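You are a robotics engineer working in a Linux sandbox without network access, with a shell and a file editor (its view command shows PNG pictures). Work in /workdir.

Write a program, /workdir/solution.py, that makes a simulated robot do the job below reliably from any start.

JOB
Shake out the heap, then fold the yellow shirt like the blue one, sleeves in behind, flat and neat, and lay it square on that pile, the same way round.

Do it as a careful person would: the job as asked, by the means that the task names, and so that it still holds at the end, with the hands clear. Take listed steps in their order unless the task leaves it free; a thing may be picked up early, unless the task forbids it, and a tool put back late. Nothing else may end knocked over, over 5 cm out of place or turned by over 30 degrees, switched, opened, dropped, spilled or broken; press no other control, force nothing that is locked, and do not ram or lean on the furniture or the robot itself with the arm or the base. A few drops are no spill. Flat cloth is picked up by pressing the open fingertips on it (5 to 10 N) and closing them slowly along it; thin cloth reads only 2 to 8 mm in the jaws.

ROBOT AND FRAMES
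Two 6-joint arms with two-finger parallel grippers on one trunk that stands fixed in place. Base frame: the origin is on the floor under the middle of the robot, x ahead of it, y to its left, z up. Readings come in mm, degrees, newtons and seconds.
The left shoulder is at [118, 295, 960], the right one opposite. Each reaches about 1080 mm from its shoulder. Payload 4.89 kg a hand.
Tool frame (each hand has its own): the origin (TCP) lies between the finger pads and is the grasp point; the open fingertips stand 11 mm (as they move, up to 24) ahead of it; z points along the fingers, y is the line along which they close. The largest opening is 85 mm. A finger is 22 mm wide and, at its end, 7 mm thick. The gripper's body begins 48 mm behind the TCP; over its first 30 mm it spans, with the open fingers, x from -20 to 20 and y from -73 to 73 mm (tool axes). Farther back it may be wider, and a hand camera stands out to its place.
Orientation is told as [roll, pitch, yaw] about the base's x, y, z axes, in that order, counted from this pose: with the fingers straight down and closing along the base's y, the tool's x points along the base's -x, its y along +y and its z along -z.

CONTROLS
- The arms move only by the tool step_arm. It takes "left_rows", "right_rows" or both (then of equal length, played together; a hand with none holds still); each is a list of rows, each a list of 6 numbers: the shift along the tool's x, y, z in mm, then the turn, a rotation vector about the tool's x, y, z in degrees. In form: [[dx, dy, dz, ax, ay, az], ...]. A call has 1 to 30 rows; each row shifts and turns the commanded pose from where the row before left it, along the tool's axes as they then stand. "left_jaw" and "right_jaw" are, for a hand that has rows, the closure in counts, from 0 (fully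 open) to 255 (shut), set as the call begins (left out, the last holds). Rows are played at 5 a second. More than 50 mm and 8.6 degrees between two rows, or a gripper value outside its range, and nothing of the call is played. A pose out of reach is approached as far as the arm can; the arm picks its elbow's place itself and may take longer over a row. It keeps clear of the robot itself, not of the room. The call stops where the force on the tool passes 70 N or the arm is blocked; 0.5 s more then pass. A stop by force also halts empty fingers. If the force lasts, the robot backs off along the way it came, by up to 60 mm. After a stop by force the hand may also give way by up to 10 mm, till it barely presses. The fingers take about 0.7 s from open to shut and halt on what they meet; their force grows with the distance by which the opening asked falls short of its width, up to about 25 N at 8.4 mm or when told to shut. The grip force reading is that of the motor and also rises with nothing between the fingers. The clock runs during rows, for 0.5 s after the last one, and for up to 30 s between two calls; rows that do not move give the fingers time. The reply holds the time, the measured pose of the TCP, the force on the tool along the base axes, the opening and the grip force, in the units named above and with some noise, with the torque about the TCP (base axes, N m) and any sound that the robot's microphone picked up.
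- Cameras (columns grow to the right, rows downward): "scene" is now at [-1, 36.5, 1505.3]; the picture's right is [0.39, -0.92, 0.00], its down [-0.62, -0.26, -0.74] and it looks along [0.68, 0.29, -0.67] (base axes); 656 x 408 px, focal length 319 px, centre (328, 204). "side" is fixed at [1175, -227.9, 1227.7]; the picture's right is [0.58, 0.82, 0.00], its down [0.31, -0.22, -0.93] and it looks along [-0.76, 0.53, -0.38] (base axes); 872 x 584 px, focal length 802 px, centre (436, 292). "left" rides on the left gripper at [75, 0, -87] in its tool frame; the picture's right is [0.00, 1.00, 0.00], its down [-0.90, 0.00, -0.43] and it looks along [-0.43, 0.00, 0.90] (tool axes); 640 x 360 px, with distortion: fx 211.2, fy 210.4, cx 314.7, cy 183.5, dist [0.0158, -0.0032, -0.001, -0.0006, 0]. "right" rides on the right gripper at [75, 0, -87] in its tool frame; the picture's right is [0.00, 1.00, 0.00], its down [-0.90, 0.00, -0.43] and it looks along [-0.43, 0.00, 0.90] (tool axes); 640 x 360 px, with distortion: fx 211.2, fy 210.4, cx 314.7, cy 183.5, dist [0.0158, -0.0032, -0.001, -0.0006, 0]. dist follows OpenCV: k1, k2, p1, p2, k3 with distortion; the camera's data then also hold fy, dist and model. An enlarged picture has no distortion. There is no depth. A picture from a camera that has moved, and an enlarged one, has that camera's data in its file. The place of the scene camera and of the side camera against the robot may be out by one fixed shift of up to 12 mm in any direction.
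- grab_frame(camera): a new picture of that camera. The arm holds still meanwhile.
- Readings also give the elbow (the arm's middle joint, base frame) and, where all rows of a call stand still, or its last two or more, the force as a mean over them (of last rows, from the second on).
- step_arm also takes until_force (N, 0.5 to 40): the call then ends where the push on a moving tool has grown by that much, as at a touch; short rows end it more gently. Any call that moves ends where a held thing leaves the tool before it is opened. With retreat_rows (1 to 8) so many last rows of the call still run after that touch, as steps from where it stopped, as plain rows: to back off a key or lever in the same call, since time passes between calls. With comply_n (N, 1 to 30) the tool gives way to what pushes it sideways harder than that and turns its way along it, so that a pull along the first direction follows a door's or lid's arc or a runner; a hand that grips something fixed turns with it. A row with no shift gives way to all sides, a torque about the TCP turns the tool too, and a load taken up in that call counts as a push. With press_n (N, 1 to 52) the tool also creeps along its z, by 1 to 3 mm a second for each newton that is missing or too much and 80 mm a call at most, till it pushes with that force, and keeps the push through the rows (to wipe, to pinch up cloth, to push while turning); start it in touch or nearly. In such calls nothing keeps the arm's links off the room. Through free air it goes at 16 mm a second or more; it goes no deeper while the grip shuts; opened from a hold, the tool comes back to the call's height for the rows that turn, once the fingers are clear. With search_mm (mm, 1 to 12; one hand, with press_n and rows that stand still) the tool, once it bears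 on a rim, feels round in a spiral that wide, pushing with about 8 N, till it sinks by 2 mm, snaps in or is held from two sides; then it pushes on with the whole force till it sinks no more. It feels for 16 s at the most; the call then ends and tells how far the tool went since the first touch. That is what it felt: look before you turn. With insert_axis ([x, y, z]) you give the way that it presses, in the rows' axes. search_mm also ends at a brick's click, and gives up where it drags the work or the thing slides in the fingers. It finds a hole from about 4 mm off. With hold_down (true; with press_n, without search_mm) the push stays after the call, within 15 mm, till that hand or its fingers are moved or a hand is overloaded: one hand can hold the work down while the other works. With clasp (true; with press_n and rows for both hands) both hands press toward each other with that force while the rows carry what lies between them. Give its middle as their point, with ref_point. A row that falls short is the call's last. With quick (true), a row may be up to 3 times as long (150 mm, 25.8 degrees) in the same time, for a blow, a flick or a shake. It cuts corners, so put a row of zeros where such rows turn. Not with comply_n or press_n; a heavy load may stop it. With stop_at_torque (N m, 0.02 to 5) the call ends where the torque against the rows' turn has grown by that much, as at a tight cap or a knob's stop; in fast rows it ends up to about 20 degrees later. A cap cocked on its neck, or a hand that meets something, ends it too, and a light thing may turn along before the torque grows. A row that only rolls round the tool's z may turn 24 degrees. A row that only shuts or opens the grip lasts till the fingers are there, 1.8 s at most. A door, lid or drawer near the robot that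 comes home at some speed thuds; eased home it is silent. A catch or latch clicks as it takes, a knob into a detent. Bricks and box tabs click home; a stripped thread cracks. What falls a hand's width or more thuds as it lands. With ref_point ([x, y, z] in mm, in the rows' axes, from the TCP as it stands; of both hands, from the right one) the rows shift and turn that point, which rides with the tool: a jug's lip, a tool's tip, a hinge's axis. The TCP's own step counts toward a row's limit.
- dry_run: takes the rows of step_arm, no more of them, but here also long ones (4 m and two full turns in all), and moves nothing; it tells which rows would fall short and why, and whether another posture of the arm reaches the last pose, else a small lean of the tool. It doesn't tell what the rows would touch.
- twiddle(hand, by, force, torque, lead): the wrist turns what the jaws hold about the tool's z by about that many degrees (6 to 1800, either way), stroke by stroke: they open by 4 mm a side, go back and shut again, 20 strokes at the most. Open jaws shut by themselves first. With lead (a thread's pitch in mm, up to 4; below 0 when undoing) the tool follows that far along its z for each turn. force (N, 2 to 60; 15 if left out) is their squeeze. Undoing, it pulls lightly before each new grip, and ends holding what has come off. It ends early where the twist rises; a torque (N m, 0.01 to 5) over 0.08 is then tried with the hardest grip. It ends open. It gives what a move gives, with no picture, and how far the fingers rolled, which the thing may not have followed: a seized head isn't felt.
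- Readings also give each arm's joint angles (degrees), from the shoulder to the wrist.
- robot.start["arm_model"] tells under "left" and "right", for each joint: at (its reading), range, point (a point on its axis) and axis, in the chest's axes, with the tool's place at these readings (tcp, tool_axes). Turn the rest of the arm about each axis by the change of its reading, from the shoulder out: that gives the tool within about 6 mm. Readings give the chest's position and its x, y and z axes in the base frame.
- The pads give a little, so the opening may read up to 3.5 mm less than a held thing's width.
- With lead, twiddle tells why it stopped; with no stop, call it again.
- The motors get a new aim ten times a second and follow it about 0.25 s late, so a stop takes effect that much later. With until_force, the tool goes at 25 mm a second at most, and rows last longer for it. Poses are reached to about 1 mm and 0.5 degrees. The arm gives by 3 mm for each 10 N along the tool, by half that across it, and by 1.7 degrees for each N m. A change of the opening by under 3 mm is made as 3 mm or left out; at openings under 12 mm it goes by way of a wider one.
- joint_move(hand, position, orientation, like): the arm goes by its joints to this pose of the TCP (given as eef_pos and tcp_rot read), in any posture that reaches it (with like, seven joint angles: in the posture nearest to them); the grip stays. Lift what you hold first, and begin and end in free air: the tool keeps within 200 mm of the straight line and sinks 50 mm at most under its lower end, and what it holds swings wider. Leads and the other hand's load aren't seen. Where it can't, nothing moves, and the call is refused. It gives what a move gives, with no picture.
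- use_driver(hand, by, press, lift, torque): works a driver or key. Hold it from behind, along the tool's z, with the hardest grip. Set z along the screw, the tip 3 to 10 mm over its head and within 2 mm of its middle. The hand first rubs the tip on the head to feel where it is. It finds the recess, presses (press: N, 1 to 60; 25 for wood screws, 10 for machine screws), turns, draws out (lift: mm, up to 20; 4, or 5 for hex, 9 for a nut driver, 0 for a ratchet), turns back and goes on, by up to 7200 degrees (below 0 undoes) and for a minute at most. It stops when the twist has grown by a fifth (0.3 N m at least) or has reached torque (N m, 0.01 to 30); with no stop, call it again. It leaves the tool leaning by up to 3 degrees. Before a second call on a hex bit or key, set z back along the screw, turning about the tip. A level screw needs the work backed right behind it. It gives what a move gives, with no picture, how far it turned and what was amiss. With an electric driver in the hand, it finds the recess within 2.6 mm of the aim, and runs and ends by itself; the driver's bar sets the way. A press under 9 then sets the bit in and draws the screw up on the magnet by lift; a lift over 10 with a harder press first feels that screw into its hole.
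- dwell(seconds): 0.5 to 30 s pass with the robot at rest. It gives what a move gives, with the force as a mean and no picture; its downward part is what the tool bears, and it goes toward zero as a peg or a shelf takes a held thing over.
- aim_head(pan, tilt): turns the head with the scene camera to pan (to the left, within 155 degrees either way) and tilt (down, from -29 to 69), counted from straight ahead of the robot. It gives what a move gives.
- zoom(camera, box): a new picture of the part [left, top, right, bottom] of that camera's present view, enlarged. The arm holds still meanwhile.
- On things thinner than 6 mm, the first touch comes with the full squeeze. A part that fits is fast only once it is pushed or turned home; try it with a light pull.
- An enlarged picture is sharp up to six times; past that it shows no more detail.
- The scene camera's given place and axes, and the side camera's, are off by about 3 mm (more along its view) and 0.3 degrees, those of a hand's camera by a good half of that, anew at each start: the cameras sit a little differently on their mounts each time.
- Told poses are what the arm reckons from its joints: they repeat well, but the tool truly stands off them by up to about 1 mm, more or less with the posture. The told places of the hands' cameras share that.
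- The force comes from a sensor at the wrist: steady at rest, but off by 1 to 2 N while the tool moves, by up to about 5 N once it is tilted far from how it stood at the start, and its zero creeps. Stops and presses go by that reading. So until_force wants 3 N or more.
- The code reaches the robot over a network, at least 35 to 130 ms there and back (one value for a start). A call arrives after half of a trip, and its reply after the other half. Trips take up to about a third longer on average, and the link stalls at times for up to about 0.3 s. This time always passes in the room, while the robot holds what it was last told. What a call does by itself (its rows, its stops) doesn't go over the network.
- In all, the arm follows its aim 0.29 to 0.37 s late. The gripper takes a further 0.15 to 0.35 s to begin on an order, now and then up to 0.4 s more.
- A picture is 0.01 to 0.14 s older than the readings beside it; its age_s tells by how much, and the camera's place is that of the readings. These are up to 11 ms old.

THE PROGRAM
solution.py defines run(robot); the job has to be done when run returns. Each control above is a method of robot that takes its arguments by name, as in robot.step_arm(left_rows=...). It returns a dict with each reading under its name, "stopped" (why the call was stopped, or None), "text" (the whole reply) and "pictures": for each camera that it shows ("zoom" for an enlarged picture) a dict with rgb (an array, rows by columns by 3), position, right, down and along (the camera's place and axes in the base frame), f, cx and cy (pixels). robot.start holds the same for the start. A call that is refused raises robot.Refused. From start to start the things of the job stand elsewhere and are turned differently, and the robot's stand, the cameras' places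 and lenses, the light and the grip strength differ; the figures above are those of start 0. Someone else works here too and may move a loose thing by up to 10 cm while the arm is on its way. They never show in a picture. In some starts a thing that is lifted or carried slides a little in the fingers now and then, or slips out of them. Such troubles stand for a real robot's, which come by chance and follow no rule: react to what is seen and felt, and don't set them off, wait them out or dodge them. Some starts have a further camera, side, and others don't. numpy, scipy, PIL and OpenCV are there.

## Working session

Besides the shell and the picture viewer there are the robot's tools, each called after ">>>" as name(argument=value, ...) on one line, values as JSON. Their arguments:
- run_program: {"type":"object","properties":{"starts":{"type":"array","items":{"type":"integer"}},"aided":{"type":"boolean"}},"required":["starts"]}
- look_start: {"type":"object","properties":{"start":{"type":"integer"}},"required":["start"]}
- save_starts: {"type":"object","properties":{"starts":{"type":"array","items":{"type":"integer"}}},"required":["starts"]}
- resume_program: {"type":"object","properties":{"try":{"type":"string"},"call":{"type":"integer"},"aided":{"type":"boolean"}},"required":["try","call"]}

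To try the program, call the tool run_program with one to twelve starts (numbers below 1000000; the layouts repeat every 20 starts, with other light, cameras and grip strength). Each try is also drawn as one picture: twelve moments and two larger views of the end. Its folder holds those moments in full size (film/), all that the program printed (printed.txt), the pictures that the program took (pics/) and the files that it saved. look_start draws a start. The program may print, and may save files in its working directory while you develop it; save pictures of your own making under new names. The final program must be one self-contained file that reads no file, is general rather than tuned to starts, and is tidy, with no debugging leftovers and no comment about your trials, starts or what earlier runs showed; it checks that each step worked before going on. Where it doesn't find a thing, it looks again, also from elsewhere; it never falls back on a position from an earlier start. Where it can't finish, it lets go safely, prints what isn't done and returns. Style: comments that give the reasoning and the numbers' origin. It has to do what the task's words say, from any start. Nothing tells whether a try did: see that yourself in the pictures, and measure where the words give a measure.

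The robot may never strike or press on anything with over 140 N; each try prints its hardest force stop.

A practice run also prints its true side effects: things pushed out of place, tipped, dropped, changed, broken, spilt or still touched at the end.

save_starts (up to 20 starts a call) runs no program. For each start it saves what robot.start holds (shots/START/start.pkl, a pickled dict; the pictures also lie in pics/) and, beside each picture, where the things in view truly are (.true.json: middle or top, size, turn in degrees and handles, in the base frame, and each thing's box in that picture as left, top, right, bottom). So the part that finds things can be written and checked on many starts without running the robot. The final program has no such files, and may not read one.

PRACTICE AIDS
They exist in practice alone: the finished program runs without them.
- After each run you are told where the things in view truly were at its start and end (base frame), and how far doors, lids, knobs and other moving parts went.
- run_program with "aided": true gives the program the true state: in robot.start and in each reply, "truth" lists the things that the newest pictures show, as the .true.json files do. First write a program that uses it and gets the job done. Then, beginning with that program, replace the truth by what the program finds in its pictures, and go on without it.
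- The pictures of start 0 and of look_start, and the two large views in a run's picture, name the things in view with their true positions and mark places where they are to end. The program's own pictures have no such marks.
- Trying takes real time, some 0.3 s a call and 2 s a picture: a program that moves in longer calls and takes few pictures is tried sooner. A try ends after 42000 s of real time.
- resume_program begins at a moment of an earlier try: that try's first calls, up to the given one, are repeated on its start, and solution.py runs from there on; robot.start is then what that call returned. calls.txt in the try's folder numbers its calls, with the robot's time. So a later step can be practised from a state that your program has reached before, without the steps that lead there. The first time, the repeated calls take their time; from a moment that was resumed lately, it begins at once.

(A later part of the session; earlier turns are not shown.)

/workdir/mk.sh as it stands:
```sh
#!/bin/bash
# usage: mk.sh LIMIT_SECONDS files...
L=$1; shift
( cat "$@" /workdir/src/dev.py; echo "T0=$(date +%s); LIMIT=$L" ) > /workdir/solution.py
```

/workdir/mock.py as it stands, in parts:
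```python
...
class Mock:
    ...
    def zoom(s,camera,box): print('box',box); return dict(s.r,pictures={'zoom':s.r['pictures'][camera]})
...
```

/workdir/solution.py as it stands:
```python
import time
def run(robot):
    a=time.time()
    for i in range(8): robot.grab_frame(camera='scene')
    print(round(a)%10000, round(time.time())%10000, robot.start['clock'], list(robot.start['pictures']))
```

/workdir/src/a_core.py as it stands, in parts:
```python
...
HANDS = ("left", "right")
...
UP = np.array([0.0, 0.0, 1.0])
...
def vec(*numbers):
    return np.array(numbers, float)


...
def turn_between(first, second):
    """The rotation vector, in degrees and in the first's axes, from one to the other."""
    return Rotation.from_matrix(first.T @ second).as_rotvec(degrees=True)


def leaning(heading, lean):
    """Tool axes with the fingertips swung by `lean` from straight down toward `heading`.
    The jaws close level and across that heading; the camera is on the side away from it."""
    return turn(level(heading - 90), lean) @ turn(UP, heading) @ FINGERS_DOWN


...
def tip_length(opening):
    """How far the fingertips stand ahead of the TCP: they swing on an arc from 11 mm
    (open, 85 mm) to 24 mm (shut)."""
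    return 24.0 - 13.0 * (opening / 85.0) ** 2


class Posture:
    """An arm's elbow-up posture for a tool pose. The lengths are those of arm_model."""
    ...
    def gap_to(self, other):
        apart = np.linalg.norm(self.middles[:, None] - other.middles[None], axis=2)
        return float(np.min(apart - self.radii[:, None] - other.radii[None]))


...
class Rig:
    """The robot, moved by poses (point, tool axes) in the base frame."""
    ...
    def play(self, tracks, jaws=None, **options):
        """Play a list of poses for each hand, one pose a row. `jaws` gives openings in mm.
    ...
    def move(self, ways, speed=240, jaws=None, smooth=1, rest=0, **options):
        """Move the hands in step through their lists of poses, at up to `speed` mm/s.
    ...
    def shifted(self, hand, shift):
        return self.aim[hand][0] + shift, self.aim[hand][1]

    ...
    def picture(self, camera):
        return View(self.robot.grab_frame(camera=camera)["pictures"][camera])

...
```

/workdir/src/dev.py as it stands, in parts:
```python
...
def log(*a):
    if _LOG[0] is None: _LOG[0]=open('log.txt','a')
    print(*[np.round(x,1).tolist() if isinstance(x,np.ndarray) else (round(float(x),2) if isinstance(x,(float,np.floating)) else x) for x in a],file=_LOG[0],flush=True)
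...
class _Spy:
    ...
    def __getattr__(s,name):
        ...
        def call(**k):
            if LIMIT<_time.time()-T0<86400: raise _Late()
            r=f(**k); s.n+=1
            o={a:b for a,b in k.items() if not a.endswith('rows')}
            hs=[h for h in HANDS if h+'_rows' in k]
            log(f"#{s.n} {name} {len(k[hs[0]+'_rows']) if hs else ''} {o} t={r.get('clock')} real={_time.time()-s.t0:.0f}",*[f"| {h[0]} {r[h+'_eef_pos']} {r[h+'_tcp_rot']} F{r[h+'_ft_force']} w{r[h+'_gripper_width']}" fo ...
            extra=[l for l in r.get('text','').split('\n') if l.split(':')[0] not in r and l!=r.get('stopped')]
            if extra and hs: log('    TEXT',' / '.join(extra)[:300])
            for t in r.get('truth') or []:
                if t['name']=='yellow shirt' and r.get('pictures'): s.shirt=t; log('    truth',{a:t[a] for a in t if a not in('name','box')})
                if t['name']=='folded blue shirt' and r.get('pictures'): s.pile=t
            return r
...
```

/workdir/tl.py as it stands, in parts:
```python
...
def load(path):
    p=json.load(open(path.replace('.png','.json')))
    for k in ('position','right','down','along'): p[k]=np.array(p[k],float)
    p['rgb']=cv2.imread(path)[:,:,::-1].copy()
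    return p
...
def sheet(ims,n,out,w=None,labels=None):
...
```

View /workdir/v/a.jpg

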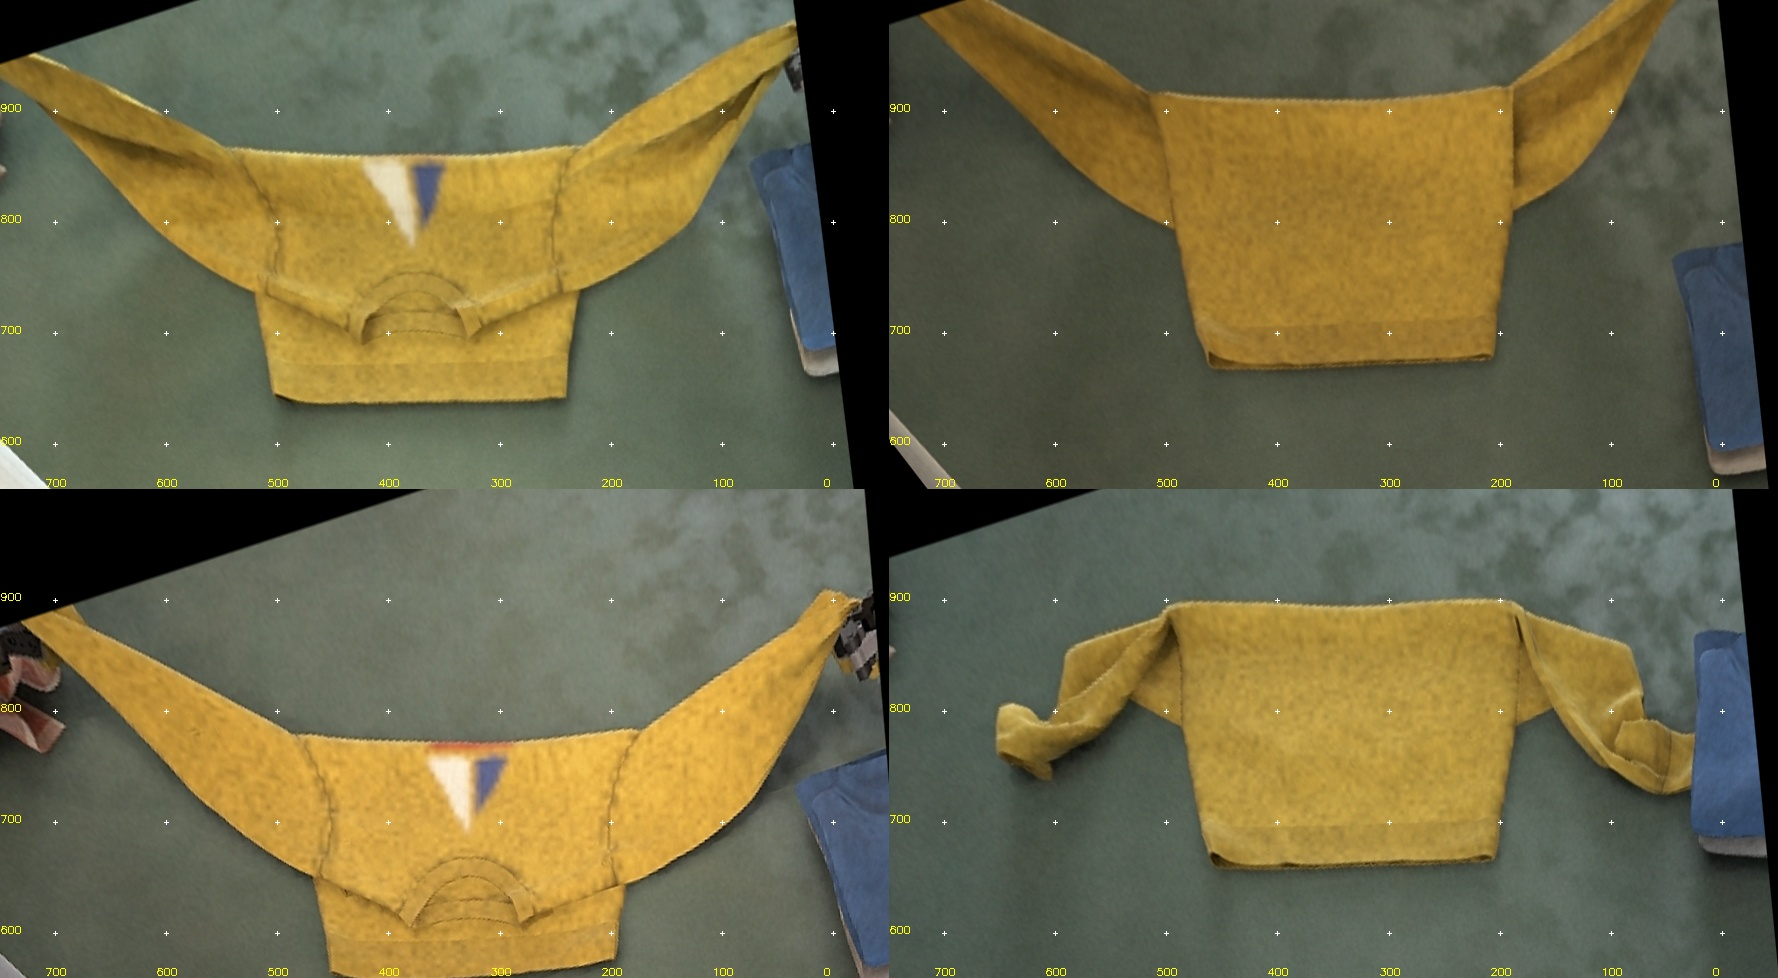

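View /workdir/v/b.jpg

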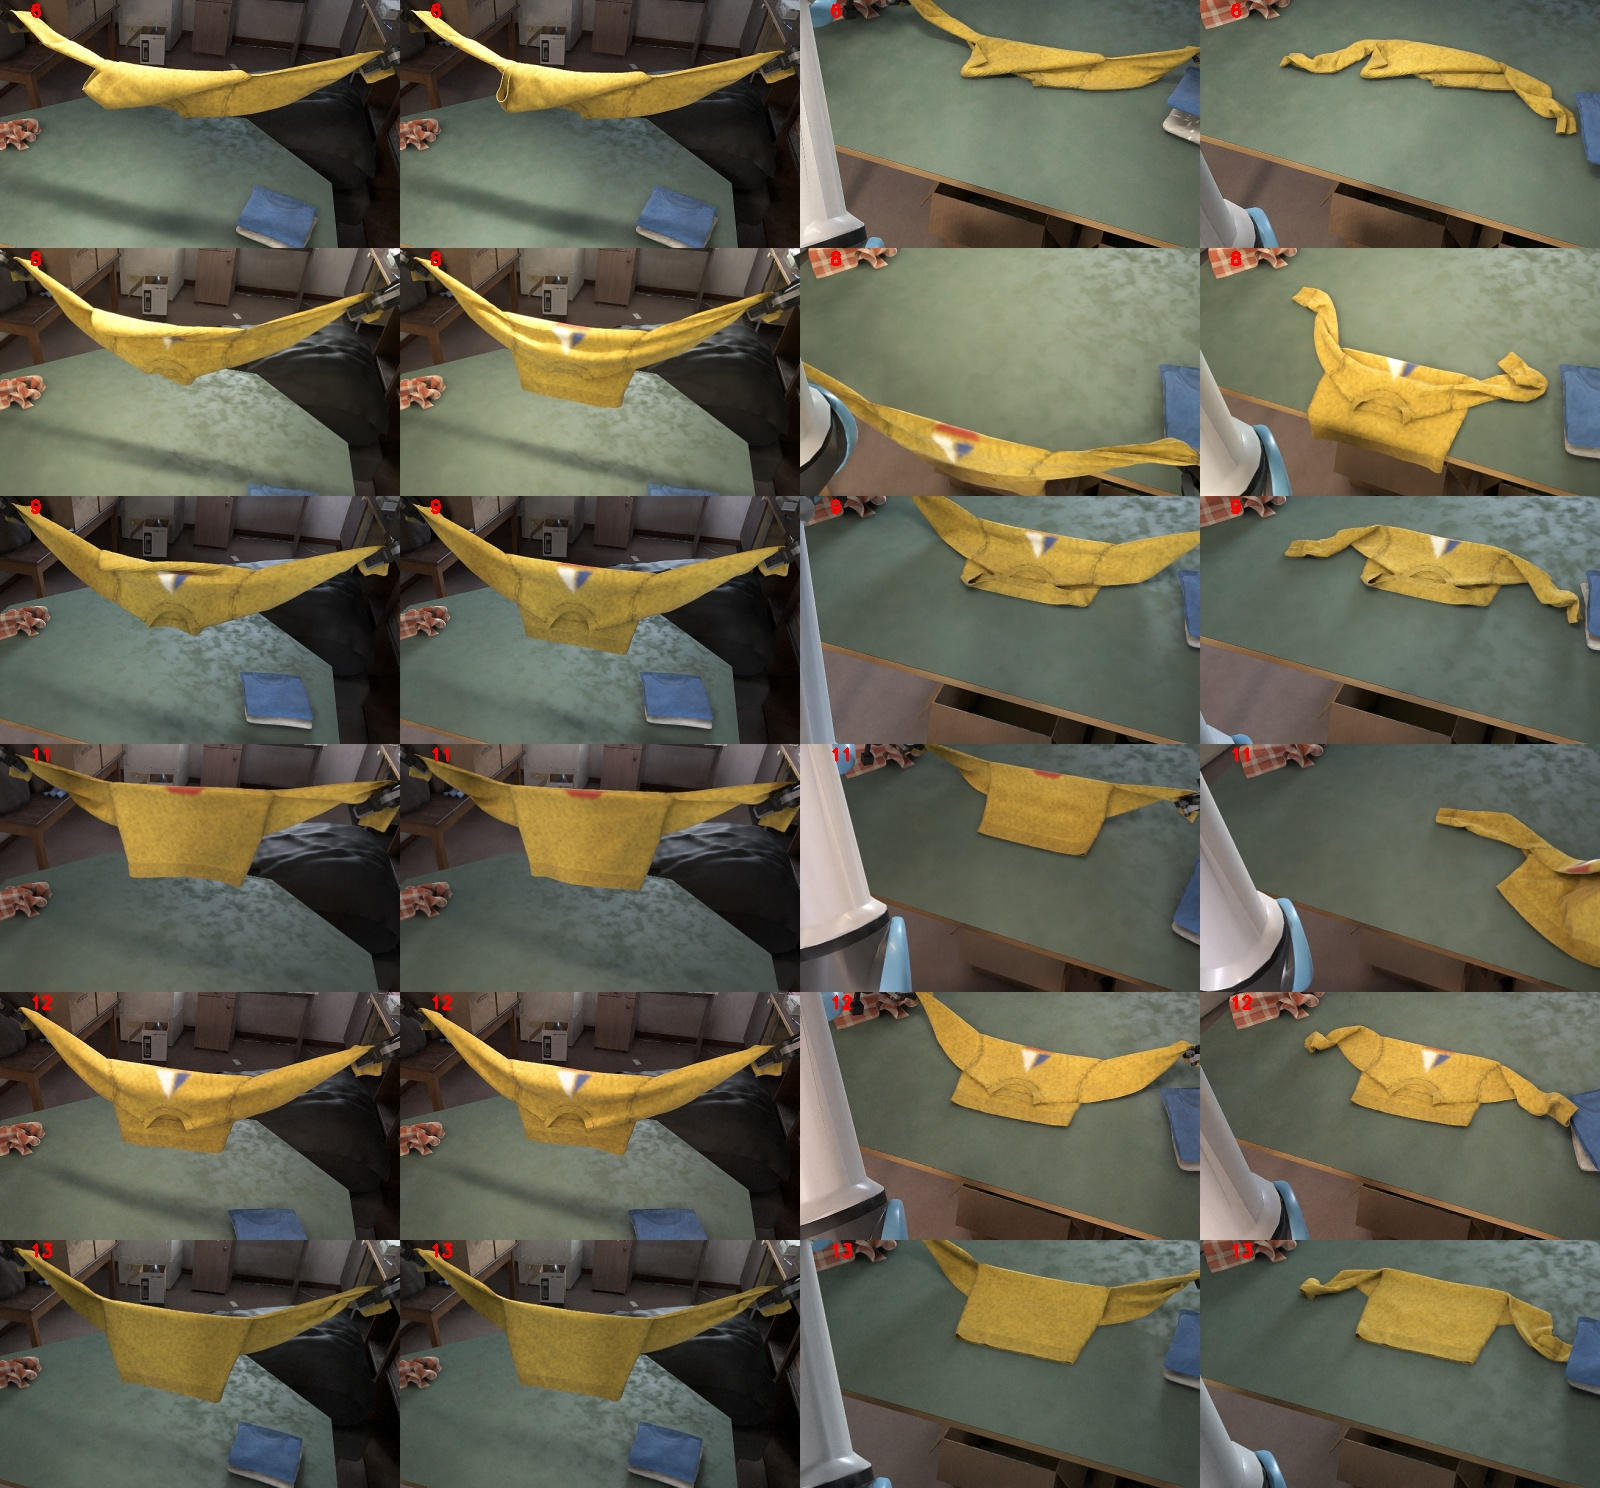

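```bash
cd /workdir; echo $PYTHONPATH; cut -c1-330 runs/004_start0/log.txt | head -80; cat runs/004_start0/printed.txt | cut -c1-400
```

```text
var 1 1 1
#1 step_arm 3 {'quick': True} t=2.0 real=8 | l [469.6, 720.3, 1080.1] [0.0, 0.0, 0.1] F[0.1, -0.4, -0.3] w85.3 | r [469.6, -200.0, 1050.0] [0.0, 0.0, 29.9] F[0.6, 0.6, -0.1] w85.3 
#2 aim_head  {'pan': 18.0, 'tilt': 38.0} t=3.2 real=12 
#3 grab_frame  {'camera': 'scene'} t=None real=15 
    truth {'centre': [749.0, 329.0, 753.0], 'corners': [[845.0, 306.0, 754.0], [760.0, 447.0, 736.0], [655.0, 361.0, 754.0], [770.0, 244.0, 737.0]], 'top_z': 800.0, 'own_corners': [[662.0, 290.0, 732.0], [659.0, 359.0, 733.0], [748.0, 403.0, 743.0], [812.0, 296.0, 735.0]], 'lies_open': 0.2, 'neck': [771.0, 384.0, 732.0]}
edge 524.0 pile [659.3, -55.6, 778.0] 38.0
#4 grab_frame  {'camera': 'scene'} t=None real=17 
    truth {'centre': [749.0, 329.0, 753.0], 'corners': [[845.0, 306.0, 754.0], [760.0, 447.0, 736.0], [655.0, 361.0, 754.0], [770.0, 244.0, 737.0]], 'top_z': 800.0, 'own_corners': [[662.0, 290.0, 732.0], [659.0, 359.0, 733.0], [748.0, 403.0, 743.0], [812.0, 296.0, 735.0]], 'lies_open': 0.2, 'neck': [771.0, 384.0, 732.0]}
#5 step_arm 6 {'quick': True, 'left_jaw': 129} t=5.4 real=47 | l [744.3, 341.3, 816.2] [-0.1, 0.1, -20.1] F[0.3, 0.2, 0.0] w41.6 
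#6 step_arm 14 {'until_force': 3} t=8.3 real=357 | l [744.3, 341.4, 772.1] [-0.2, -0.1, -20.1] F[0.1, 0.3, 1.5] w42.1 STOP stopped in row 11 (left hand): the force on the tool changed by as much as was asked; the commanded pose now l
#7 step_arm 1 {'left_jaw': 255} t=14.1 real=1234 | l [744.0, 342.1, 772.2] [-0.2, -0.1, -20.1] F[0.0, -0.2, 2.6] w6.8 
#8 step_arm 13 {'quick': True, 'right_jaw': 0} t=17.7 real=1460 | l [699.4, 80.9, 1589.9] [-0.8, -75.0, -24.2] F[2.2, 0.1, 2.5] w4.7 | r [610.0, -48.9, 1250.9] [0.0, -72.0, 55.0] F[0.5, -1.1, 1.4] w85.3 
#9 zoom  {'camera': 'scene', 'box': [329, 0, 524, 277]} t=None real=1466 
    truth {'centre': [740.0, 61.0, 1473.0], 'corners': [[829.0, 33.0, 1432.0], [804.0, 136.0, 1447.0], [652.0, 86.0, 1337.0], [752.0, -27.0, 1375.0]], 'top_z': 1609.0, 'own_corners': [[711.0, 67.0, 1235.0], [653.0, 82.0, 1338.0], [741.0, 97.0, 1499.0], [816.0, 32.0, 1425.0]], 'lies_open': 0.13, 'neck': [795.0, 133.0, 1447.0]}
#10 grab_frame  {'camera': 'right'} t=None real=1472 
    truth {'centre': [740.0, 59.0, 1473.0], 'corners': [[824.0, 35.0, 1430.0], [802.0, 137.0, 1447.0], [651.0, 81.0, 1337.0], [752.0, -35.0, 1379.0]], 'top_z': 1609.0, 'own_corners': [[724.0, 62.0, 1233.0], [652.0, 78.0, 1338.0], [740.0, 96.0, 1499.0], [811.0, 33.0, 1423.0]], 'lies_open': 0.12, 'neck': [793.0, 134.0, 1446.0]}
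TIP [748.7, 52.6, 1247.4] 52.06
#11 step_arm 4 {} t=19.6 real=1524 | r [750.8, 55.2, 1256.4] [0.0, -71.8, 55.1] F[0.2, -1.2, 2.2] w85.3 
#12 step_arm 1 {'right_jaw': 255} t=22.3 real=1623 | r [751.0, 55.4, 1256.1] [-0.1, -71.9, 55.1] F[0.4, -1.0, 1.8] w2.1 
L 338.53
#13 step_arm 6 {'quick': True} t=25.2 real=1744 | l [700.0, 457.9, 1248.5] [0.0, -45.1, -49.8] F[1.8, 0.4, 1.8] w4.7 | r [701.3, 198.9, 1330.0] [-0.8, -84.7, 40.6] F[1.2, -0.8, 1.3] w2.1 
#14 step_arm 4 {'left_jaw': 0} t=27.4 real=1830 | l [689.4, 468.2, 1258.6] [0.0, -45.2, -49.9] F[2.1, 0.2, 2.1] w84.8 
#15 step_arm 10 {'quick': True} t=31.2 real=1952 | l [554.2, 139.0, 941.0] [0.3, -71.8, -22.2] F[2.5, 0.5, 3.3] w84.8 | r [700.5, 80.2, 1589.8] [-0.7, -85.0, 40.5] F[1.5, -1.6, 0.8] w2.1 
#16 zoom  {'camera': 'scene', 'box': [329, 0, 524, 277]} t=None real=1957 
    truth {'centre': [713.0, 118.0, 1268.0], 'corners': [[778.0, 88.0, 1284.0], [798.0, 139.0, 1204.0], [663.0, 171.0, 1001.0], [671.0, 57.0, 1566.0]], 'top_z': 1613.0, 'own_corners': [[682.0, 72.0, 1564.0], [742.0, 155.0, 904.0], [740.0, 128.0, 1112.0], [763.0, 84.0, 1410.0]], 'lies_open': 0.1, 'neck': [782.0, 122.0, 1250.0]}
#17 grab_frame  {'camera': 'left'} t=None real=1963 
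    truth {'centre': [715.0, 120.0, 1268.0], 'corners': [[778.0, 88.0, 1282.0], [740.0, 205.0, 908.0], [665.0, 169.0, 990.0], [671.0, 57.0, 1566.0]], 'top_z': 1613.0, 'own_corners': [[682.0, 72.0, 1564.0], [747.0, 190.0, 908.0], [744.0, 130.0, 1112.0], [759.0, 80.0, 1409.0]], 'lies_open': 0.1, 'neck': [781.0, 115.0, 1249.0]}
TIP [722.8, 182.6, 914.7] 42.07
#18 step_arm 5 {} t=33.2 real=2020 | l [725.5, 181.9, 923.3] [0.2, -71.7, -22.2] F[2.2, 0.5, 3.0] w84.8 
#19 step_arm 1 {'left_jaw': 255} t=35.1 real=2082 | l [726.0, 181.9, 922.8] [0.2, -71.8, -22.2] F[2.0, 0.5, 3.0] w0.0 
#20 step_arm 8 {'left_jaw': 0} t=37.5 real=2179 | l [554.2, 140.0, 975.5] [0.4, -72.0, -22.2] F[2.4, 0.8, 2.8] w85.3 
#21 zoom  {'camera': 'scene', 'box': [329, 0, 524, 277]} t=None real=2186 
    truth {'centre': [713.0, 102.0, 1268.0], 'corners': [[797.0, 94.0, 1202.0], [671.0, 156.0, 1133.0], [644.0, 100.0, 1128.0], [765.0, 57.0, 1286.0]], 'top_z': 1613.0, 'own_corners': [[682.0, 72.0, 1564.0], [745.0, 121.0, 903.0], [744.0, 109.0, 1111.0], [757.0, 67.0, 1411.0]], 'lies_open': 0.09, 'neck': [776.0, 86.0, 1249.0]}
#22 grab_frame  {'camera': 'left'} t=None real=2192 
    truth {'centre': [713.0, 102.0, 1268.0], 'corners': [[797.0, 95.0, 1202.0], [671.0, 157.0, 1133.0], [643.0, 101.0, 1128.0], [765.0, 57.0, 1285.0]], 'top_z': 1613.0, 'own_corners': [[682.0, 72.0, 1564.0], [746.0, 118.0, 903.0], [744.0, 109.0, 1111.0], [757.0, 67.0, 1411.0]], 'lies_open': 0.09, 'neck': [776.0, 87.0, 1249.0]}
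TIP [721.1, 121.1, 909.8] 42.64
#23 step_arm 4 {} t=39.3 real=2252 | l [724.5, 120.3, 918.1] [0.4, -71.9, -22.2] F[2.1, 0.5, 3.0] w85.3 
#24 step_arm 1 {'left_jaw': 255} t=41.3 real=2326 | l [724.4, 120.2, 918.2] [0.4, -71.9, -22.2] F[2.1, 0.9, 3.1] w2.3 
L 673.01
#25 step_arm 7 {'quick': True} t=43.6 real=2433 | l [679.7, 537.2, 1239.8] [0.0, -45.1, -34.8] F[1.7, -0.5, 1.5] w2.3 | r [680.0, -136.7, 1240.3] [0.0, -44.9, 49.9] F[0.4, -0.2, 0.9] w2.1 
#26 zoom  {'camera': 'scene', 'box': [199, 73, 546, 286]} t=None real=2440 
    truth {'centre': [679.0, 198.0, 1137.0], 'corners': [[698.0, -135.0, 1250.0], [706.0, 522.0, 1247.0], [663.0, 550.0, 1220.0], [652.0, -167.0, 1248.0]], 'top_z': 1275.0, 'own_corners': [[656.0, -155.0, 1234.0], [698.0, 525.0, 1214.0], [676.0, 361.0, 1094.0], [698.0, 37.0, 1096.0]], 'lies_open': 0.25, 'neck': [683.0, 198.0, 10
area 81704 red 0
#27 step_arm 14 {'quick': True} t=47.2 real=2662 | l [679.4, 537.1, 1239.4] [0.0, -44.9, -35.1] F[1.6, -0.3, 1.5] w2.3 | r [680.1, -136.4, 1240.3] [-0.1, -44.9, 50.0] F[0.3, 0.2, 0.0] w2.1 
#28 zoom  {'camera': 'scene', 'box': [199, 73, 546, 286]} t=None real=2670 
    truth {'centre': [683.0, 196.0, 1135.0], 'corners': [[698.0, -135.0, 1250.0], [707.0, 522.0, 1247.0], [663.0, 550.0, 1220.0], [652.0, -166.0, 1248.0]], 'top_z': 1274.0, 'own_corners': [[656.0, -154.0, 1235.0], [698.0, 525.0, 1213.0], [681.0, 360.0, 1091.0], [697.0, 36.0, 1094.0]], 'lies_open': 0.22, 'neck': [688.0, 197.0, 10
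area 78896 red 0
#29 step_arm 15 {'quick': True} t=52.0 real=2962 | l [903.3, 674.9, 829.5] [0.0, -44.9, -35.1] F[1.4, 0.4, 1.7] w2.3 | r [904.8, 1.4, 831.2] [-0.1, -44.9, 50.0] F[0.0, -0.4, 0.5] w2.1 
#30 zoom  {'camera': 'scene', 'box': [185, 182, 414, 326]} t=None real=2970 
    truth {'centre': [841.0, 332.0, 764.0], 'corners': [[923.0, 4.0, 840.0], [930.0, 660.0, 836.0], [887.0, 688.0, 810.0], [877.0, -29.0, 838.0]], 'top_z': 866.0, 'own_corners': [[881.0, -17.0, 825.0], [921.0, 663.0, 803.0], [803.0, 495.0, 731.0], [825.0, 167.0, 731.0]], 'lies_open': 0.58, 'neck': [770.0, 327.0, 732.0]}
#31 step_arm 4 {} t=54.7 real=3083 | l [794.0, 620.1, 789.9] [0.0, -44.9, -35.1] F[1.9, 0.6, 2.2] w2.3 | r [794.9, 55.4, 790.1] [-0.1, -44.9, 50.0] F[0.4, -0.4, 1.2] w2.1 
#32 step_arm 1 {'left_jaw': 75, 'right_jaw': 75} t=56.2 real=3120 | l [794.0, 620.1, 789.8] [0.0, -44.9, -35.1] F[1.8, 0.4, 2.3] w60.3 | r [794.9, 55.5, 790.0] [-0.1, -44.9, 49.9] F[0.7, -0.4, 1.1] w60.1 
#33 step_arm 4 {'quick': True} t=58.1 real=3150 | l [470.1, 719.5, 1079.9] [0.0, -0.3, 0.1] F[0.3, 0.2, -0.3] w60.8 | r [470.8, -200.5, 1050.3] [0.0, -0.3, 30.0] F[0.3, 0.0, -0.4] w60.1 
#34 zoom  {'camera': 'scene', 'box': [185, 182, 414, 326]} t=None real=3152 
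    truth {'centre': [807.0, 329.0, 736.0], 'corners': [[874.0, 79.0, 738.0], [769.0, 656.0, 738.0], [728.0, 658.0, 734.0], [759.0, -8.0, 734.0]], 'top_z': 762.0, 'own_corners': [[756.0, 6.0, 748.0], [769.0, 655.0, 734.0], [803.0, 494.0, 731.0], [824.0, 169.0, 731.0]], 'lies_open': 0.62, 'neck': [769.0, 327.0, 732.0]}
body [786.8, 345.4, 730.0] 0.71 len 236.26 w 263.96 area 95832
laid 0 236 264
```

```bash
cd /workdir; python3 - <<'E'
import json
for i in range(20):
    t=json.load(open(f'shots/{i}/pics/000_scene.true.json'))['things']
    print(i,[(x['name'][:11],x.get('middle') or x.get('top'),x.get('turn')) for x in t if 'white' not in x['name']])
print(t)
E
```

```text
0 [('yellow shir', None, None), ('folded blue', None, None)]
1 [('yellow shir', None, None), ('folded blue', None, None)]
2 [('yellow shir', None, None), ('folded blue', None, None)]
3 [('yellow shir', None, None), ('folded blue', None, None)]
4 [('yellow shir', None, None), ('folded blue', None, None)]
5 [('yellow shir', None, None), ('folded blue', None, None)]
6 [('yellow shir', None, None), ('folded blue', None, None)]
7 [('yellow shir', None, None), ('folded blue', None, None)]
8 [('yellow shir', None, None), ('folded blue', None, None)]
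9 [('yellow shir', None, None)]
10 [('yellow shir', None, None), ('folded blue', None, None)]
11 [('yellow shir', None, None), ('china cabin', None, None), ('china cabin', None, None), ('coffee cup', None, None), ('folded blue', None, None), ('coffee cup', None, None)]
12 [('yellow shir', None, None), ('folded blue', None, None)]
13 [('yellow shir', None, None), ('folded blue', None, None)]
14 [('yellow shir', None, None), ('folded blue', None, None)]
15 [('yellow shir', None, None), ('folded blue', None, None)]
16 [('yellow shir', None, None), ('folded blue', None, None)]
17 [('yellow shir', None, None), ('folded blue', None, None)]
18 [('yellow shir', None, None), ('folded blue', None, None)]
19 [('yellow shir', None, None), ('folded blue', None, None)]
[{'name': 'yellow shirt', 'centre': [694.0, 342.0, 754.0], 'corners': [[791.0, 401.0, 732.0], [617.0, 441.0, 732.0], [620.0, 295.0, 733.0], [739.0, 273.0, 743.0]], 'top_z': 818.0, 'own_corners': [[681.0, 246.0, 735.0], [606.0, 428.0, 733.0], [670.0, 385.0, 738.0], [749.0, 348.0, 733.0]], 'lies_open': 0.2, 'neck': [628.0, 318.0, 731.0], 'box': [280, 184, 331, 220]}, {'name': 'folded blue shirt', 'centre': [686.0, -91.0, 768.0], 'size': [184.0, 183.0, 26.0], 'yaw': -92.0, 'tilt': 0, 'foot_top_z': [756.0, 781.0], 'box': [389, 206, 441, 250]}, {'name': 'folded white shirt', 'centre': [683.0, -95.0, 743.0], 'size': [184.0, 183.0, 26.0], 'yaw': -94.0, 'tilt': 0, 'foot_top_z': [729.0, 757.0], 'box': [388, 224, 442, 257]}]
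```

```bash
cd /workdir
cat > exp/r1.py <<'E'
def run(robot):
    rig=Rig(robot); T=730
    def pose(x,y,dz,hd,lean,w):
        R=leaning(hd,lean); return vec(x,y,T+dz)-tip_length(w)*R[:,2]+UP*11*abs(R[2,0]),R
    both=lambda w:{h:w for h in HANDS}
    rig.move({'left':[pose(600,600,100,0,0,50),pose(600,600,8,0,0,50)],'right':[pose(570,130,150,45,25,50),pose(570,130,8,45,25,50)]},500,both(50))
    rig.play({h:[rig.aim[h]] for h in HANDS},press_n=6)
    log(rig.reading['text'])
    rig.play({h:[rig.aim[h]] for h in HANDS},both(0),press_n=6)
    log(rig.reading['text'])
    rig.move({h:[rig.shifted(h,10*UP)] for h in HANDS},100)
    rig.picture('left')
    rig.move({'left':[pose(600,600,30,0,0,50),pose(600,600,8,0,0,50)],'right':[pose(570,130,30,45,25,50),pose(570,130,8,45,25,50)]},50,both(50))
    rig.play({h:[rig.aim[h]]*4 for h in HANDS},press_n=8)
    rig.play({h:[rig.aim[h]]*2 for h in HANDS},both(30),press_n=8)
    rig.play({h:[rig.shifted(h,vec(.3*k,0,0)) for k in range(1,7)] for h in HANDS},both(0),press_n=8)
    rig.move({'left':[pose(600,600,30,0,0,50),pose(600,600,8,0,0,50)],'right':[pose(570,130,30,45,25,50),pose(570,130,8,45,25,50)]},50,both(50))
    # plain position press
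    for dz in (2,0,-2):
        rig.move({'left':[pose(600,600,dz,0,0,50)],'right':[pose(570,130,dz,45,25,50)]},50)
    rig.play({'left':[pose(600+.3*k,600,-2,0,0,50-10*k) for k in range(1,6)],'right':[pose(570+.3*k,130,-2,45,25,50-10*k) for k in range(1,6)]},both(0))
    rig.move({'left':[pose(600,600,30,0,0,50),pose(600,600,6,0,0,50)],'right':[pose(570,130,30,45,25,50),pose(570,130,6,45,25,50)]},50,both(50))
    rig.play({h:[rig.aim[h]]*3 for h in HANDS},both(0),press_n=6)
    rig.move({'left':[pose(600,600,300,0,0,50),pose(650,380,400,0,-12,50)],'right':[pose(570,130,150,45,25,50),pose(560,-100,300,45,0,50)]},500,both(85))
    rig.picture('left'); robot.zoom(camera='left',box=[140,0,500,360])
    def rows(h,goal):
        p,R=rig.aim[h]; return [[*(R.T@(goal[0]-p)).tolist(),*turn_between(R,goal[1]).tolist()]]
    def dry(name,l,r):
        out=robot.dry_run(left_rows=rows('left',l),right_rows=rows('right',r)); a,b=Posture('left',l),Posture('right',r)
        log(name,'gap',a.gap_to(b),'roll',a.roll,b.roll,'st',a.stretch,b.stretch,{k:v for k,v in out.items() if k!='pictures'})
    for gap in (140,100,70):
        for ll,lr in((0,0),(-10,25)):
            dry(f'x {gap} {ll} {lr}',pose(600+gap,200,5,0,ll,0),pose(600,200,5,0,lr,0))
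            dry(f'y {gap} {ll} {lr}',pose(750,gap,60,90,ll,0),pose(750,0,60,90,lr,0))
            dry(f'yout {gap} {ll} {lr}',pose(750,gap,60,-90,-ll,0),pose(750,0,60,90,lr,0))
    dry('hemA',pose(850,150,5,0,0,0),pose(590,150,5,0,0,0))
    dry('hemA high',pose(850,450,400,0,0,0),pose(590,450,400,60,50,0))
    dry('hemB',pose(590,150,5,0,0,0),pose(850,150,5,0,25,0))
E
./mk.sh 1500 src/a_core.py src/b_see.py exp/r1.py
```

```text
(no output)
```

>>> run_program(starts=[0], aided=true)

```text
start 0: the program ran to its end; ended at 33 s after 20 calls; force stops 0; side effects: none; picture: runs/007_start0/film.png
truly, at the start (base frame, mm): yellow shirt middle [749.0, 329.0, 753.0], its own corners (two of the hem, then the upper outer ends) [[662.0, 290.0, 732.0], [659.0, 359.0, 733.0], [748.0, 403.0, 743.0], [812.0, 296.0, 735.0]], the middle of its top edge [771.0, 384.0, 732.0], 20% lying open; folded blue shirt middle [675.0, -61.0, 768.0], turned -80.0 degrees; folded white shirt middle [668.0, -57.0, 743.0], turned -82.0 degrees
truly, at the end (base frame, mm): yellow shirt middle [749.0, 329.0, 753.0], its own corners (two of the hem, then the upper outer ends) [[662.0, 290.0, 732.0], [659.0, 359.0, 733.0], [748.0, 403.0, 743.0], [812.0, 296.0, 735.0]], the middle of its top edge [771.0, 384.0, 732.0], 20% lying open; folded blue shirt middle [675.0, -61.0, 768.0], turned -80.0 degrees; folded white shirt middle [668.0, -57.0, 743.0], turned -82.0 degrees
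 else ''} {o} t={r.get('clock')} real={_time.time()-s.t0:.0f}",*[f"| {h[0]} {r[h+'_eef_pos']} {r[h+'_tcp_rot']} F{r[h+'_ft_force']} w{r[h+'_gripper_width']}" for h in hs], ('STOP '+r['stopped'][:110]) if r.get('stopped') else '')
                                                                                                                                 ~^^^^^^^^^^^^^^
KeyError: 'left_eef_pos'
```

```bash
cd /workdir; cut -c1-420 runs/007_start0/log.txt | head -110; ls runs/007_start0/pics
```

```text
#1 step_arm 4 {'quick': True, 'left_jaw': 105, 'right_jaw': 105} t=1.7 real=4 | l [600.0, 599.8, 757.7] [0.0, 0.0, 0.1] F[0.0, -0.2, 0.2] w50.4 | r [564.1, 124.2, 760.7] [0.0, -25.0, 45.0] F[0.3, 0.1, 0.8] w50.4 
#2 step_arm 1 {'press_n': 6} t=2.7 real=5 | l [600.1, 599.4, 755.8] [0.0, 0.0, 0.1] F[0.2, 0.2, 0.2] w50.4 | r [564.2, 124.1, 759.6] [0.0, -25.1, 45.0] F[0.0, -0.5, 1.4] w50.4 
clock: 2.7
left_eef_pos: [600.1, 599.4, 755.8]
left_tcp_rot: [0.0, 0.0, 0.1]
left_ft_force: [0.2, 0.2, 0.2]
left_torque: [-0.02, 0.02, 0.01]
left_gripper_width: 50.4
left_grasp_force: 0.2
left_joint angles: [-32.0, 32.4, 0.0, 112.5, 145.0, 90.0, -31.9]
left_elbow: [256.9, 535.3, 1319.0]
right_eef_pos: [564.2, 124.1, 759.6]
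right_tcp_rot: [0.0, -25.1, 45.0]
right_ft_force: [0.0, -0.5, 1.4]
right_torque: [0.0, 0.02, 0.03]
right_gripper_width: 50.4
right_grasp_force: 0.1
right_joint angles: [35.4, 46.0, 0.0, 98.3, 169.0, 85.9, -8.7]
right_elbow: [305.0, -237.0, 1254.9]
left joints allow a turn about the tool's z of: [140.0, -200.0]
right joints allow a turn about the tool's z of: [180.0, -160.0]
chest position: [-0.2, 0.0, 960.2]
chest axes: [[1.0, 0.0, 0.0], [0.0, 1.0, 0.0], [0.0, 0.0, 1.0]]
head pan, tilt: [23.2, 42.1]
#3 step_arm 1 {'press_n': 6, 'left_jaw': 255, 'right_jaw': 255} t=4.4 real=9 | l [600.2, 599.4, 754.6] [0.0, 0.0, 0.1] F[0.0, 0.2, 0.2] w0.0 | r [565.3, 124.6, 758.2] [0.0, -25.1, 45.0] F[0.3, -0.1, 1.1] w0.0 
clock: 4.4
left_eef_pos: [600.2, 599.4, 754.6]
left_tcp_rot: [0.0, 0.0, 0.1]
left_ft_force: [0.0, 0.2, 0.2]
left_torque: [-0.02, 0.0, 0.01]
left_gripper_width: 0.0
left_grasp_force: 20.1
left_joint angles: [-32.0, 32.6, 0.0, 112.5, 145.1, 90.0, -31.9]
left_elbow: [258.1, 535.0, 1317.9]
right_eef_pos: [565.3, 124.6, 758.2]
right_tcp_rot: [0.0, -25.1, 45.0]
right_ft_force: [0.3, -0.1, 1.1]
right_torque: [-0.02, 0.05, 0.01]
right_gripper_width: 0.0
right_grasp_force: 12.9
right_joint angles: [35.4, 46.2, 0.0, 98.1, 169.1, 85.9, -8.7]
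right_elbow: [306.1, -236.9, 1254.2]
left joints allow a turn about the tool's z of: [140.0, -200.0]
right joints allow a turn about the tool's z of: [180.0, -160.0]
chest position: [-0.2, 0.0, 960.2]
chest axes: [[1.0, 0.0, 0.0], [0.0, 1.0, 0.0], [0.0, 0.0, 1.0]]
head pan, tilt: [23.2, 42.1]
#4 step_arm 1 {} t=5.4 real=12 | l [599.9, 599.5, 764.6] [0.1, 0.0, 0.1] F[-0.3, 0.1, -0.1] w0.0 | r [564.6, 124.3, 768.2] [0.0, -25.1, 45.0] F[0.0, -0.6, 0.3] w0.0 
#5 grab_frame  {'camera': 'left'} t=None real=14 
    truth {'centre': [749.0, 329.0, 753.0], 'corners': [[845.0, 306.0, 754.0], [760.0, 447.0, 736.0], [655.0, 361.0, 754.0], [770.0, 244.0, 737.0]], 'top_z': 800.0, 'own_corners': [[662.0, 290.0, 732.0], [659.0, 359.0, 733.0], [748.0, 403.0, 743.0], [812.0, 296.0, 735.0]], 'lies_open': 0.2, 'neck': [771.0, 384.0, 732.0]}
#6 step_arm 4 {'left_jaw': 105, 'right_jaw': 105} t=7.1 real=18 | l [600.0, 600.2, 757.4] [0.0, -0.1, 0.1] F[0.1, -0.1, -0.1] w49.7 | r [564.0, 124.4, 760.3] [0.0, -25.1, 45.0] F[0.4, -0.2, 0.9] w49.9 
#7 step_arm 4 {'press_n': 8} t=8.7 real=24 | l [599.7, 600.4, 750.7] [0.0, 0.0, 0.1] F[-2.7, -0.5, 12.2] w50.7 | r [565.6, 127.2, 753.5] [0.0, -25.2, 45.0] F[0.3, -0.6, 0.7] w49.9 
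#8 step_arm 2 {'press_n': 8, 'left_jaw': 165, 'right_jaw': 165} t=11.2 real=32 | l [599.9, 600.9, 753.1] [0.1, 0.0, 0.1] F[-1.3, -0.3, 7.8] w31.2 | r [565.9, 127.1, 755.5] [0.0, -25.3, 45.0] F[-0.3, -0.6, 7.7] w30.7 
#9 step_arm 6 {'press_n': 8, 'left_jaw': 255, 'right_jaw': 255} t=14.2 real=41 | l [599.8, 599.9, 754.1] [0.1, 0.1, 0.1] F[-4.8, -1.8, 8.9] w0.0 | r [566.9, 126.8, 756.0] [0.1, -25.1, 44.9] F[-3.1, -1.4, 7.0] w0.0 
#10 step_arm 5 {'left_jaw': 105, 'right_jaw': 105} t=15.9 real=45 | l [601.3, 600.3, 754.7] [0.0, 0.1, 0.1] F[0.1, 0.1, 0.3] w49.9 | r [565.1, 123.9, 757.1] [0.2, -25.0, 44.9] F[0.5, -0.2, 1.2] w49.9 
#11 step_arm 1 {} t=16.9 real=48 | l [601.4, 600.2, 750.9] [0.1, 0.0, 0.1] F[-0.9, -0.1, 5.1] w49.9 | r [564.9, 124.0, 753.3] [0.1, -25.1, 44.9] F[-0.3, -0.2, 4.6] w49.9 
#12 step_arm 1 {} t=17.9 real=52 | l [601.4, 600.3, 750.8] [0.0, 0.0, 0.1] F[-1.9, -0.4, 8.9] w50.7 | r [565.0, 123.9, 753.3] [0.1, -25.2, 44.9] F[-0.8, -1.2, 9.0] w49.9 
#13 step_arm 1 {} t=19.6 real=57 | l [601.6, 600.7, 750.4] [0.1, -0.1, 0.1] F[-2.6, -0.5, 12.6] w51.5 | r [565.0, 123.9, 753.2] [0.1, -25.3, 44.9] F[-1.6, -1.7, 12.9] w50.7 
#14 step_arm 5 {'left_jaw': 255, 'right_jaw': 255} t=21.4 real=63 | l [602.5, 600.0, 753.9] [0.0, 0.0, 0.0] F[0.3, 0.5, 1.2] w0.0 | r [565.3, 122.6, 756.0] [0.1, -25.2, 44.9] F[-0.3, -0.3, 2.2] w0.0 STOP stopped in row 5 (right hand): the held thing left the tool; the commanded pose is now the measured one
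#15 step_arm 6 {'left_jaw': 105, 'right_jaw': 105} t=23.4 real=69 | l [600.7, 600.0, 755.6] [0.0, 0.0, 0.0] F[-0.1, -0.3, 0.1] w50.4 | r [564.4, 124.3, 758.0] [0.1, -25.2, 44.9] F[0.3, -0.2, 1.2] w49.9 
#16 step_arm 3 {'press_n': 6, 'left_jaw': 255, 'right_jaw': 255} t=29.6 real=86 | l [600.6, 599.7, 753.9] [0.1, 0.0, 0.0] F[-1.7, -0.8, 7.3] w0.0 | r [565.7, 125.4, 756.1] [0.1, -25.3, 44.9] F[-0.2, -1.3, 4.9] w0.0 
#17 step_arm 6 {'quick': True, 'left_jaw': 0, 'right_jaw': 0} t=32.4 real=93 | l [653.4, 381.0, 1148.8] [0.0, 12.0, 0.1] F[0.2, 0.2, -0.5] w85.3 | r [559.1, -100.5, 1046.2] [0.0, -0.2, 45.0] F[-0.1, 0.0, 0.0] w85.3 
#18 grab_frame  {'camera': 'left'} t=None real=94 
    truth {'centre': [749.0, 329.0, 753.0], 'corners': [[845.0, 306.0, 754.0], [760.0, 447.0, 736.0], [655.0, 361.0, 754.0], [770.0, 244.0, 737.0]], 'top_z': 800.0, 'own_corners': [[662.0, 290.0, 732.0], [659.0, 359.0, 733.0], [748.0, 403.0, 743.0], [812.0, 296.0, 735.0]], 'lies_open': 0.2, 'neck': [771.0, 384.0, 732.0]}
#19 zoom  {'camera': 'left', 'box': [140, 0, 500, 360]} t=None real=95 
    truth {'centre': [749.0, 329.0, 753.0], 'corners': [[845.0, 306.0, 754.0], [760.0, 447.0, 736.0], [655.0, 361.0, 754.0], [770.0, 244.0, 737.0]], 'top_z': 800.0, 'own_corners': [[662.0, 290.0, 732.0], [659.0, 359.0, 733.0], [748.0, 403.0, 743.0], [812.0, 296.0, 735.0]], 'lies_open': 0.2, 'neck': [771.0, 384.0, 732.0]}
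Traceback (most recent call last):
  File "solution.py", line 401, in run
    try: _run(_Spy(robot))
         ~~~~^^^^^^^^^^^^^
  File "solution.py", line 367, in run
    dry(f'x {gap} {ll} {lr}',pose(600+gap,200,5,0,ll,0),pose(600,200,5,0,lr,0))
    ~~~^^^^^^^^^^^^^^^^^^^^^^^^^^^^^^^^^^^^^^^^^^^^^^^^^^^^^^^^^^^^^^^^^^^^^^^^
  File "solution.py", line 363, in dry
    out=robot.dry_run(left_rows=rows('left',l),right_rows=rows('right',r)); a,b=Posture('left',l),Posture('right',r)
  File "solution.py", line 391, in call
    log(f"#{s.n} {name} {len(k[hs[0]+'_rows']) if hs else ''} {o} t={r.get('clock')} real={_time.time()-s.t0:.0f}",*[f"| {h[0]} {r[h+'_eef_pos']} {r[h+'_tcp_rot']} F{r[h+'_ft_force']} w{r[h+'_gripper_width']}" for h in hs], ('STOP '+r['stopped'][:110]) if r.get('stopped') else '')
                                                                                                                                 ~^^^^^^^^^^^^^^
KeyError: 'left_eef_pos'

000_left.json
000_left.png
000_right.json
000_right.png
000_scene.json
000_scene.png
000_side.json
000_side.png
006_left.json
006_left.png
023_left.json
023_left.png
024_zoom.json
024_zoom.png
```

```bash
cd /workdir; sed -i "s/hs=\[h for h in HANDS if h+'_rows' in k\]/hs=[h for h in HANDS if h+'_rows' in k and h+'_eef_pos' in r]/; s/if l.split(':')\[0\] not in r and l!=r.get('stopped')\]/if l.split(':')[0] not in r and l!=r.get('stopped') and 'allow a turn' not in l]/" src/dev.py
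cat > exp/r1.py <<'E'
def run(robot):
    rig=Rig(robot); T=730
    def pose(x,y,dz,hd,lean,w):
        R=leaning(hd,lean); return vec(x,y,T+dz)-tip_length(w)*R[:,2]+UP*11*abs(R[2,0]),R
    def rows(h,goal):
        p,R=rig.aim[h]; return [[*(R.T@(goal[0]-p)).tolist(),*turn_between(R,goal[1]).tolist()]]
    def dry(name,l,r):
        out=robot.dry_run(left_rows=rows('left',l),right_rows=rows('right',r)); a,b=Posture('left',l),Posture('right',r)
        log('DRY',name,'gap',a.gap_to(b),'roll',a.roll,b.roll,'st',a.stretch,b.stretch,{k:v for k,v in out.items() if k!='pictures'})
    for gap in (140,100,70):
        for ll,lr in((0,0),(-10,25)):
            dry(f'x {gap} {ll} {lr}',pose(600+gap,200,5,0,ll,0),pose(600,200,5,0,lr,0))
            dry(f'y {gap} {ll} {lr}',pose(750,gap,60,90,ll,0),pose(750,0,60,90,lr,0))
            dry(f'yout {gap} {ll} {lr}',pose(750,gap,60,-90,-ll,0),pose(750,0,60,90,lr,0))
    dry('hemA',pose(850,150,5,0,0,0),pose(590,150,5,0,0,0))
    dry('hemA high',pose(850,450,400,0,0,0),pose(590,450,400,60,50,0))
    dry('hemB',pose(590,150,5,0,0,0),pose(850,150,5,0,25,0))
    rig.move({'left':[pose(740,130,300,0,-10,0),pose(740,130,150,0,-10,0)],'right':[pose(600,130,300,0,25,0),pose(600,130,150,0,25,0)]},400,{h:0 for h in HANDS})
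    rig.picture('scene'); rig.picture('side')
    for g,l in((140,10),(140,0),(120,0),(100,0)):
        w={'left':[pose(600+g,130,150,0,0,0)],'right':[pose(600,130,150,0,l,0)]}
        log('GAP',Posture('left',w['left'][0]).gap_to(Posture('right',w['right'][0])))
        if not rig.move(w,60): break
    rig.picture('side')
E
./mk.sh 1500 src/a_core.py src/b_see.py exp/r1.py
python3 - <<'E'
from tl import *
sheet([cv2.imread('runs/007_start0/pics/'+f) for f in('006_left.png','023_left.png','024_zoom.png')],3,'v/a.jpg')
print(open('runs/007_start0/pics/024_zoom.json').read())
E
```

```text
{"position": [596.4, 381.6, 1249.4], "right": [-0.0015, 1.0, 0.0003], "down": [0.9725, 0.0014, 0.2332], "along": [0.2332, 0.0007, -0.9725], "f": 211.4, "cx": 314.5, "cy": 182.1, "age_s": 0.019}
```

>>> run_program(starts=[0], aided=true)

```text
start 0: the program ran to its end; ended at 9 s after 27 calls; force stops 0; side effects: none; picture: runs/008_start0/film.png
truly, at the start (base frame, mm): yellow shirt middle [749.0, 329.0, 753.0], its own corners (two of the hem, then the upper outer ends) [[662.0, 290.0, 732.0], [659.0, 359.0, 733.0], [748.0, 403.0, 743.0], [812.0, 296.0, 735.0]], the middle of its top edge [771.0, 384.0, 732.0], 20% lying open; folded blue shirt middle [675.0, -61.0, 768.0], turned -80.0 degrees; folded white shirt middle [668.0, -57.0, 743.0], turned -82.0 degrees
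truly, at the end (base frame, mm): yellow shirt middle [749.0, 329.0, 753.0], its own corners (two of the hem, then the upper outer ends) [[662.0, 290.0, 732.0], [659.0, 359.0, 733.0], [748.0, 403.0, 743.0], [812.0, 296.0, 735.0]], the middle of its top edge [771.0, 384.0, 732.0], 20% lying open; folded blue shirt middle [675.0, -61.0, 768.0], turned -80.0 degrees; folded white shirt middle [668.0, -57.0, 743.0], turned -82.0 degrees
```

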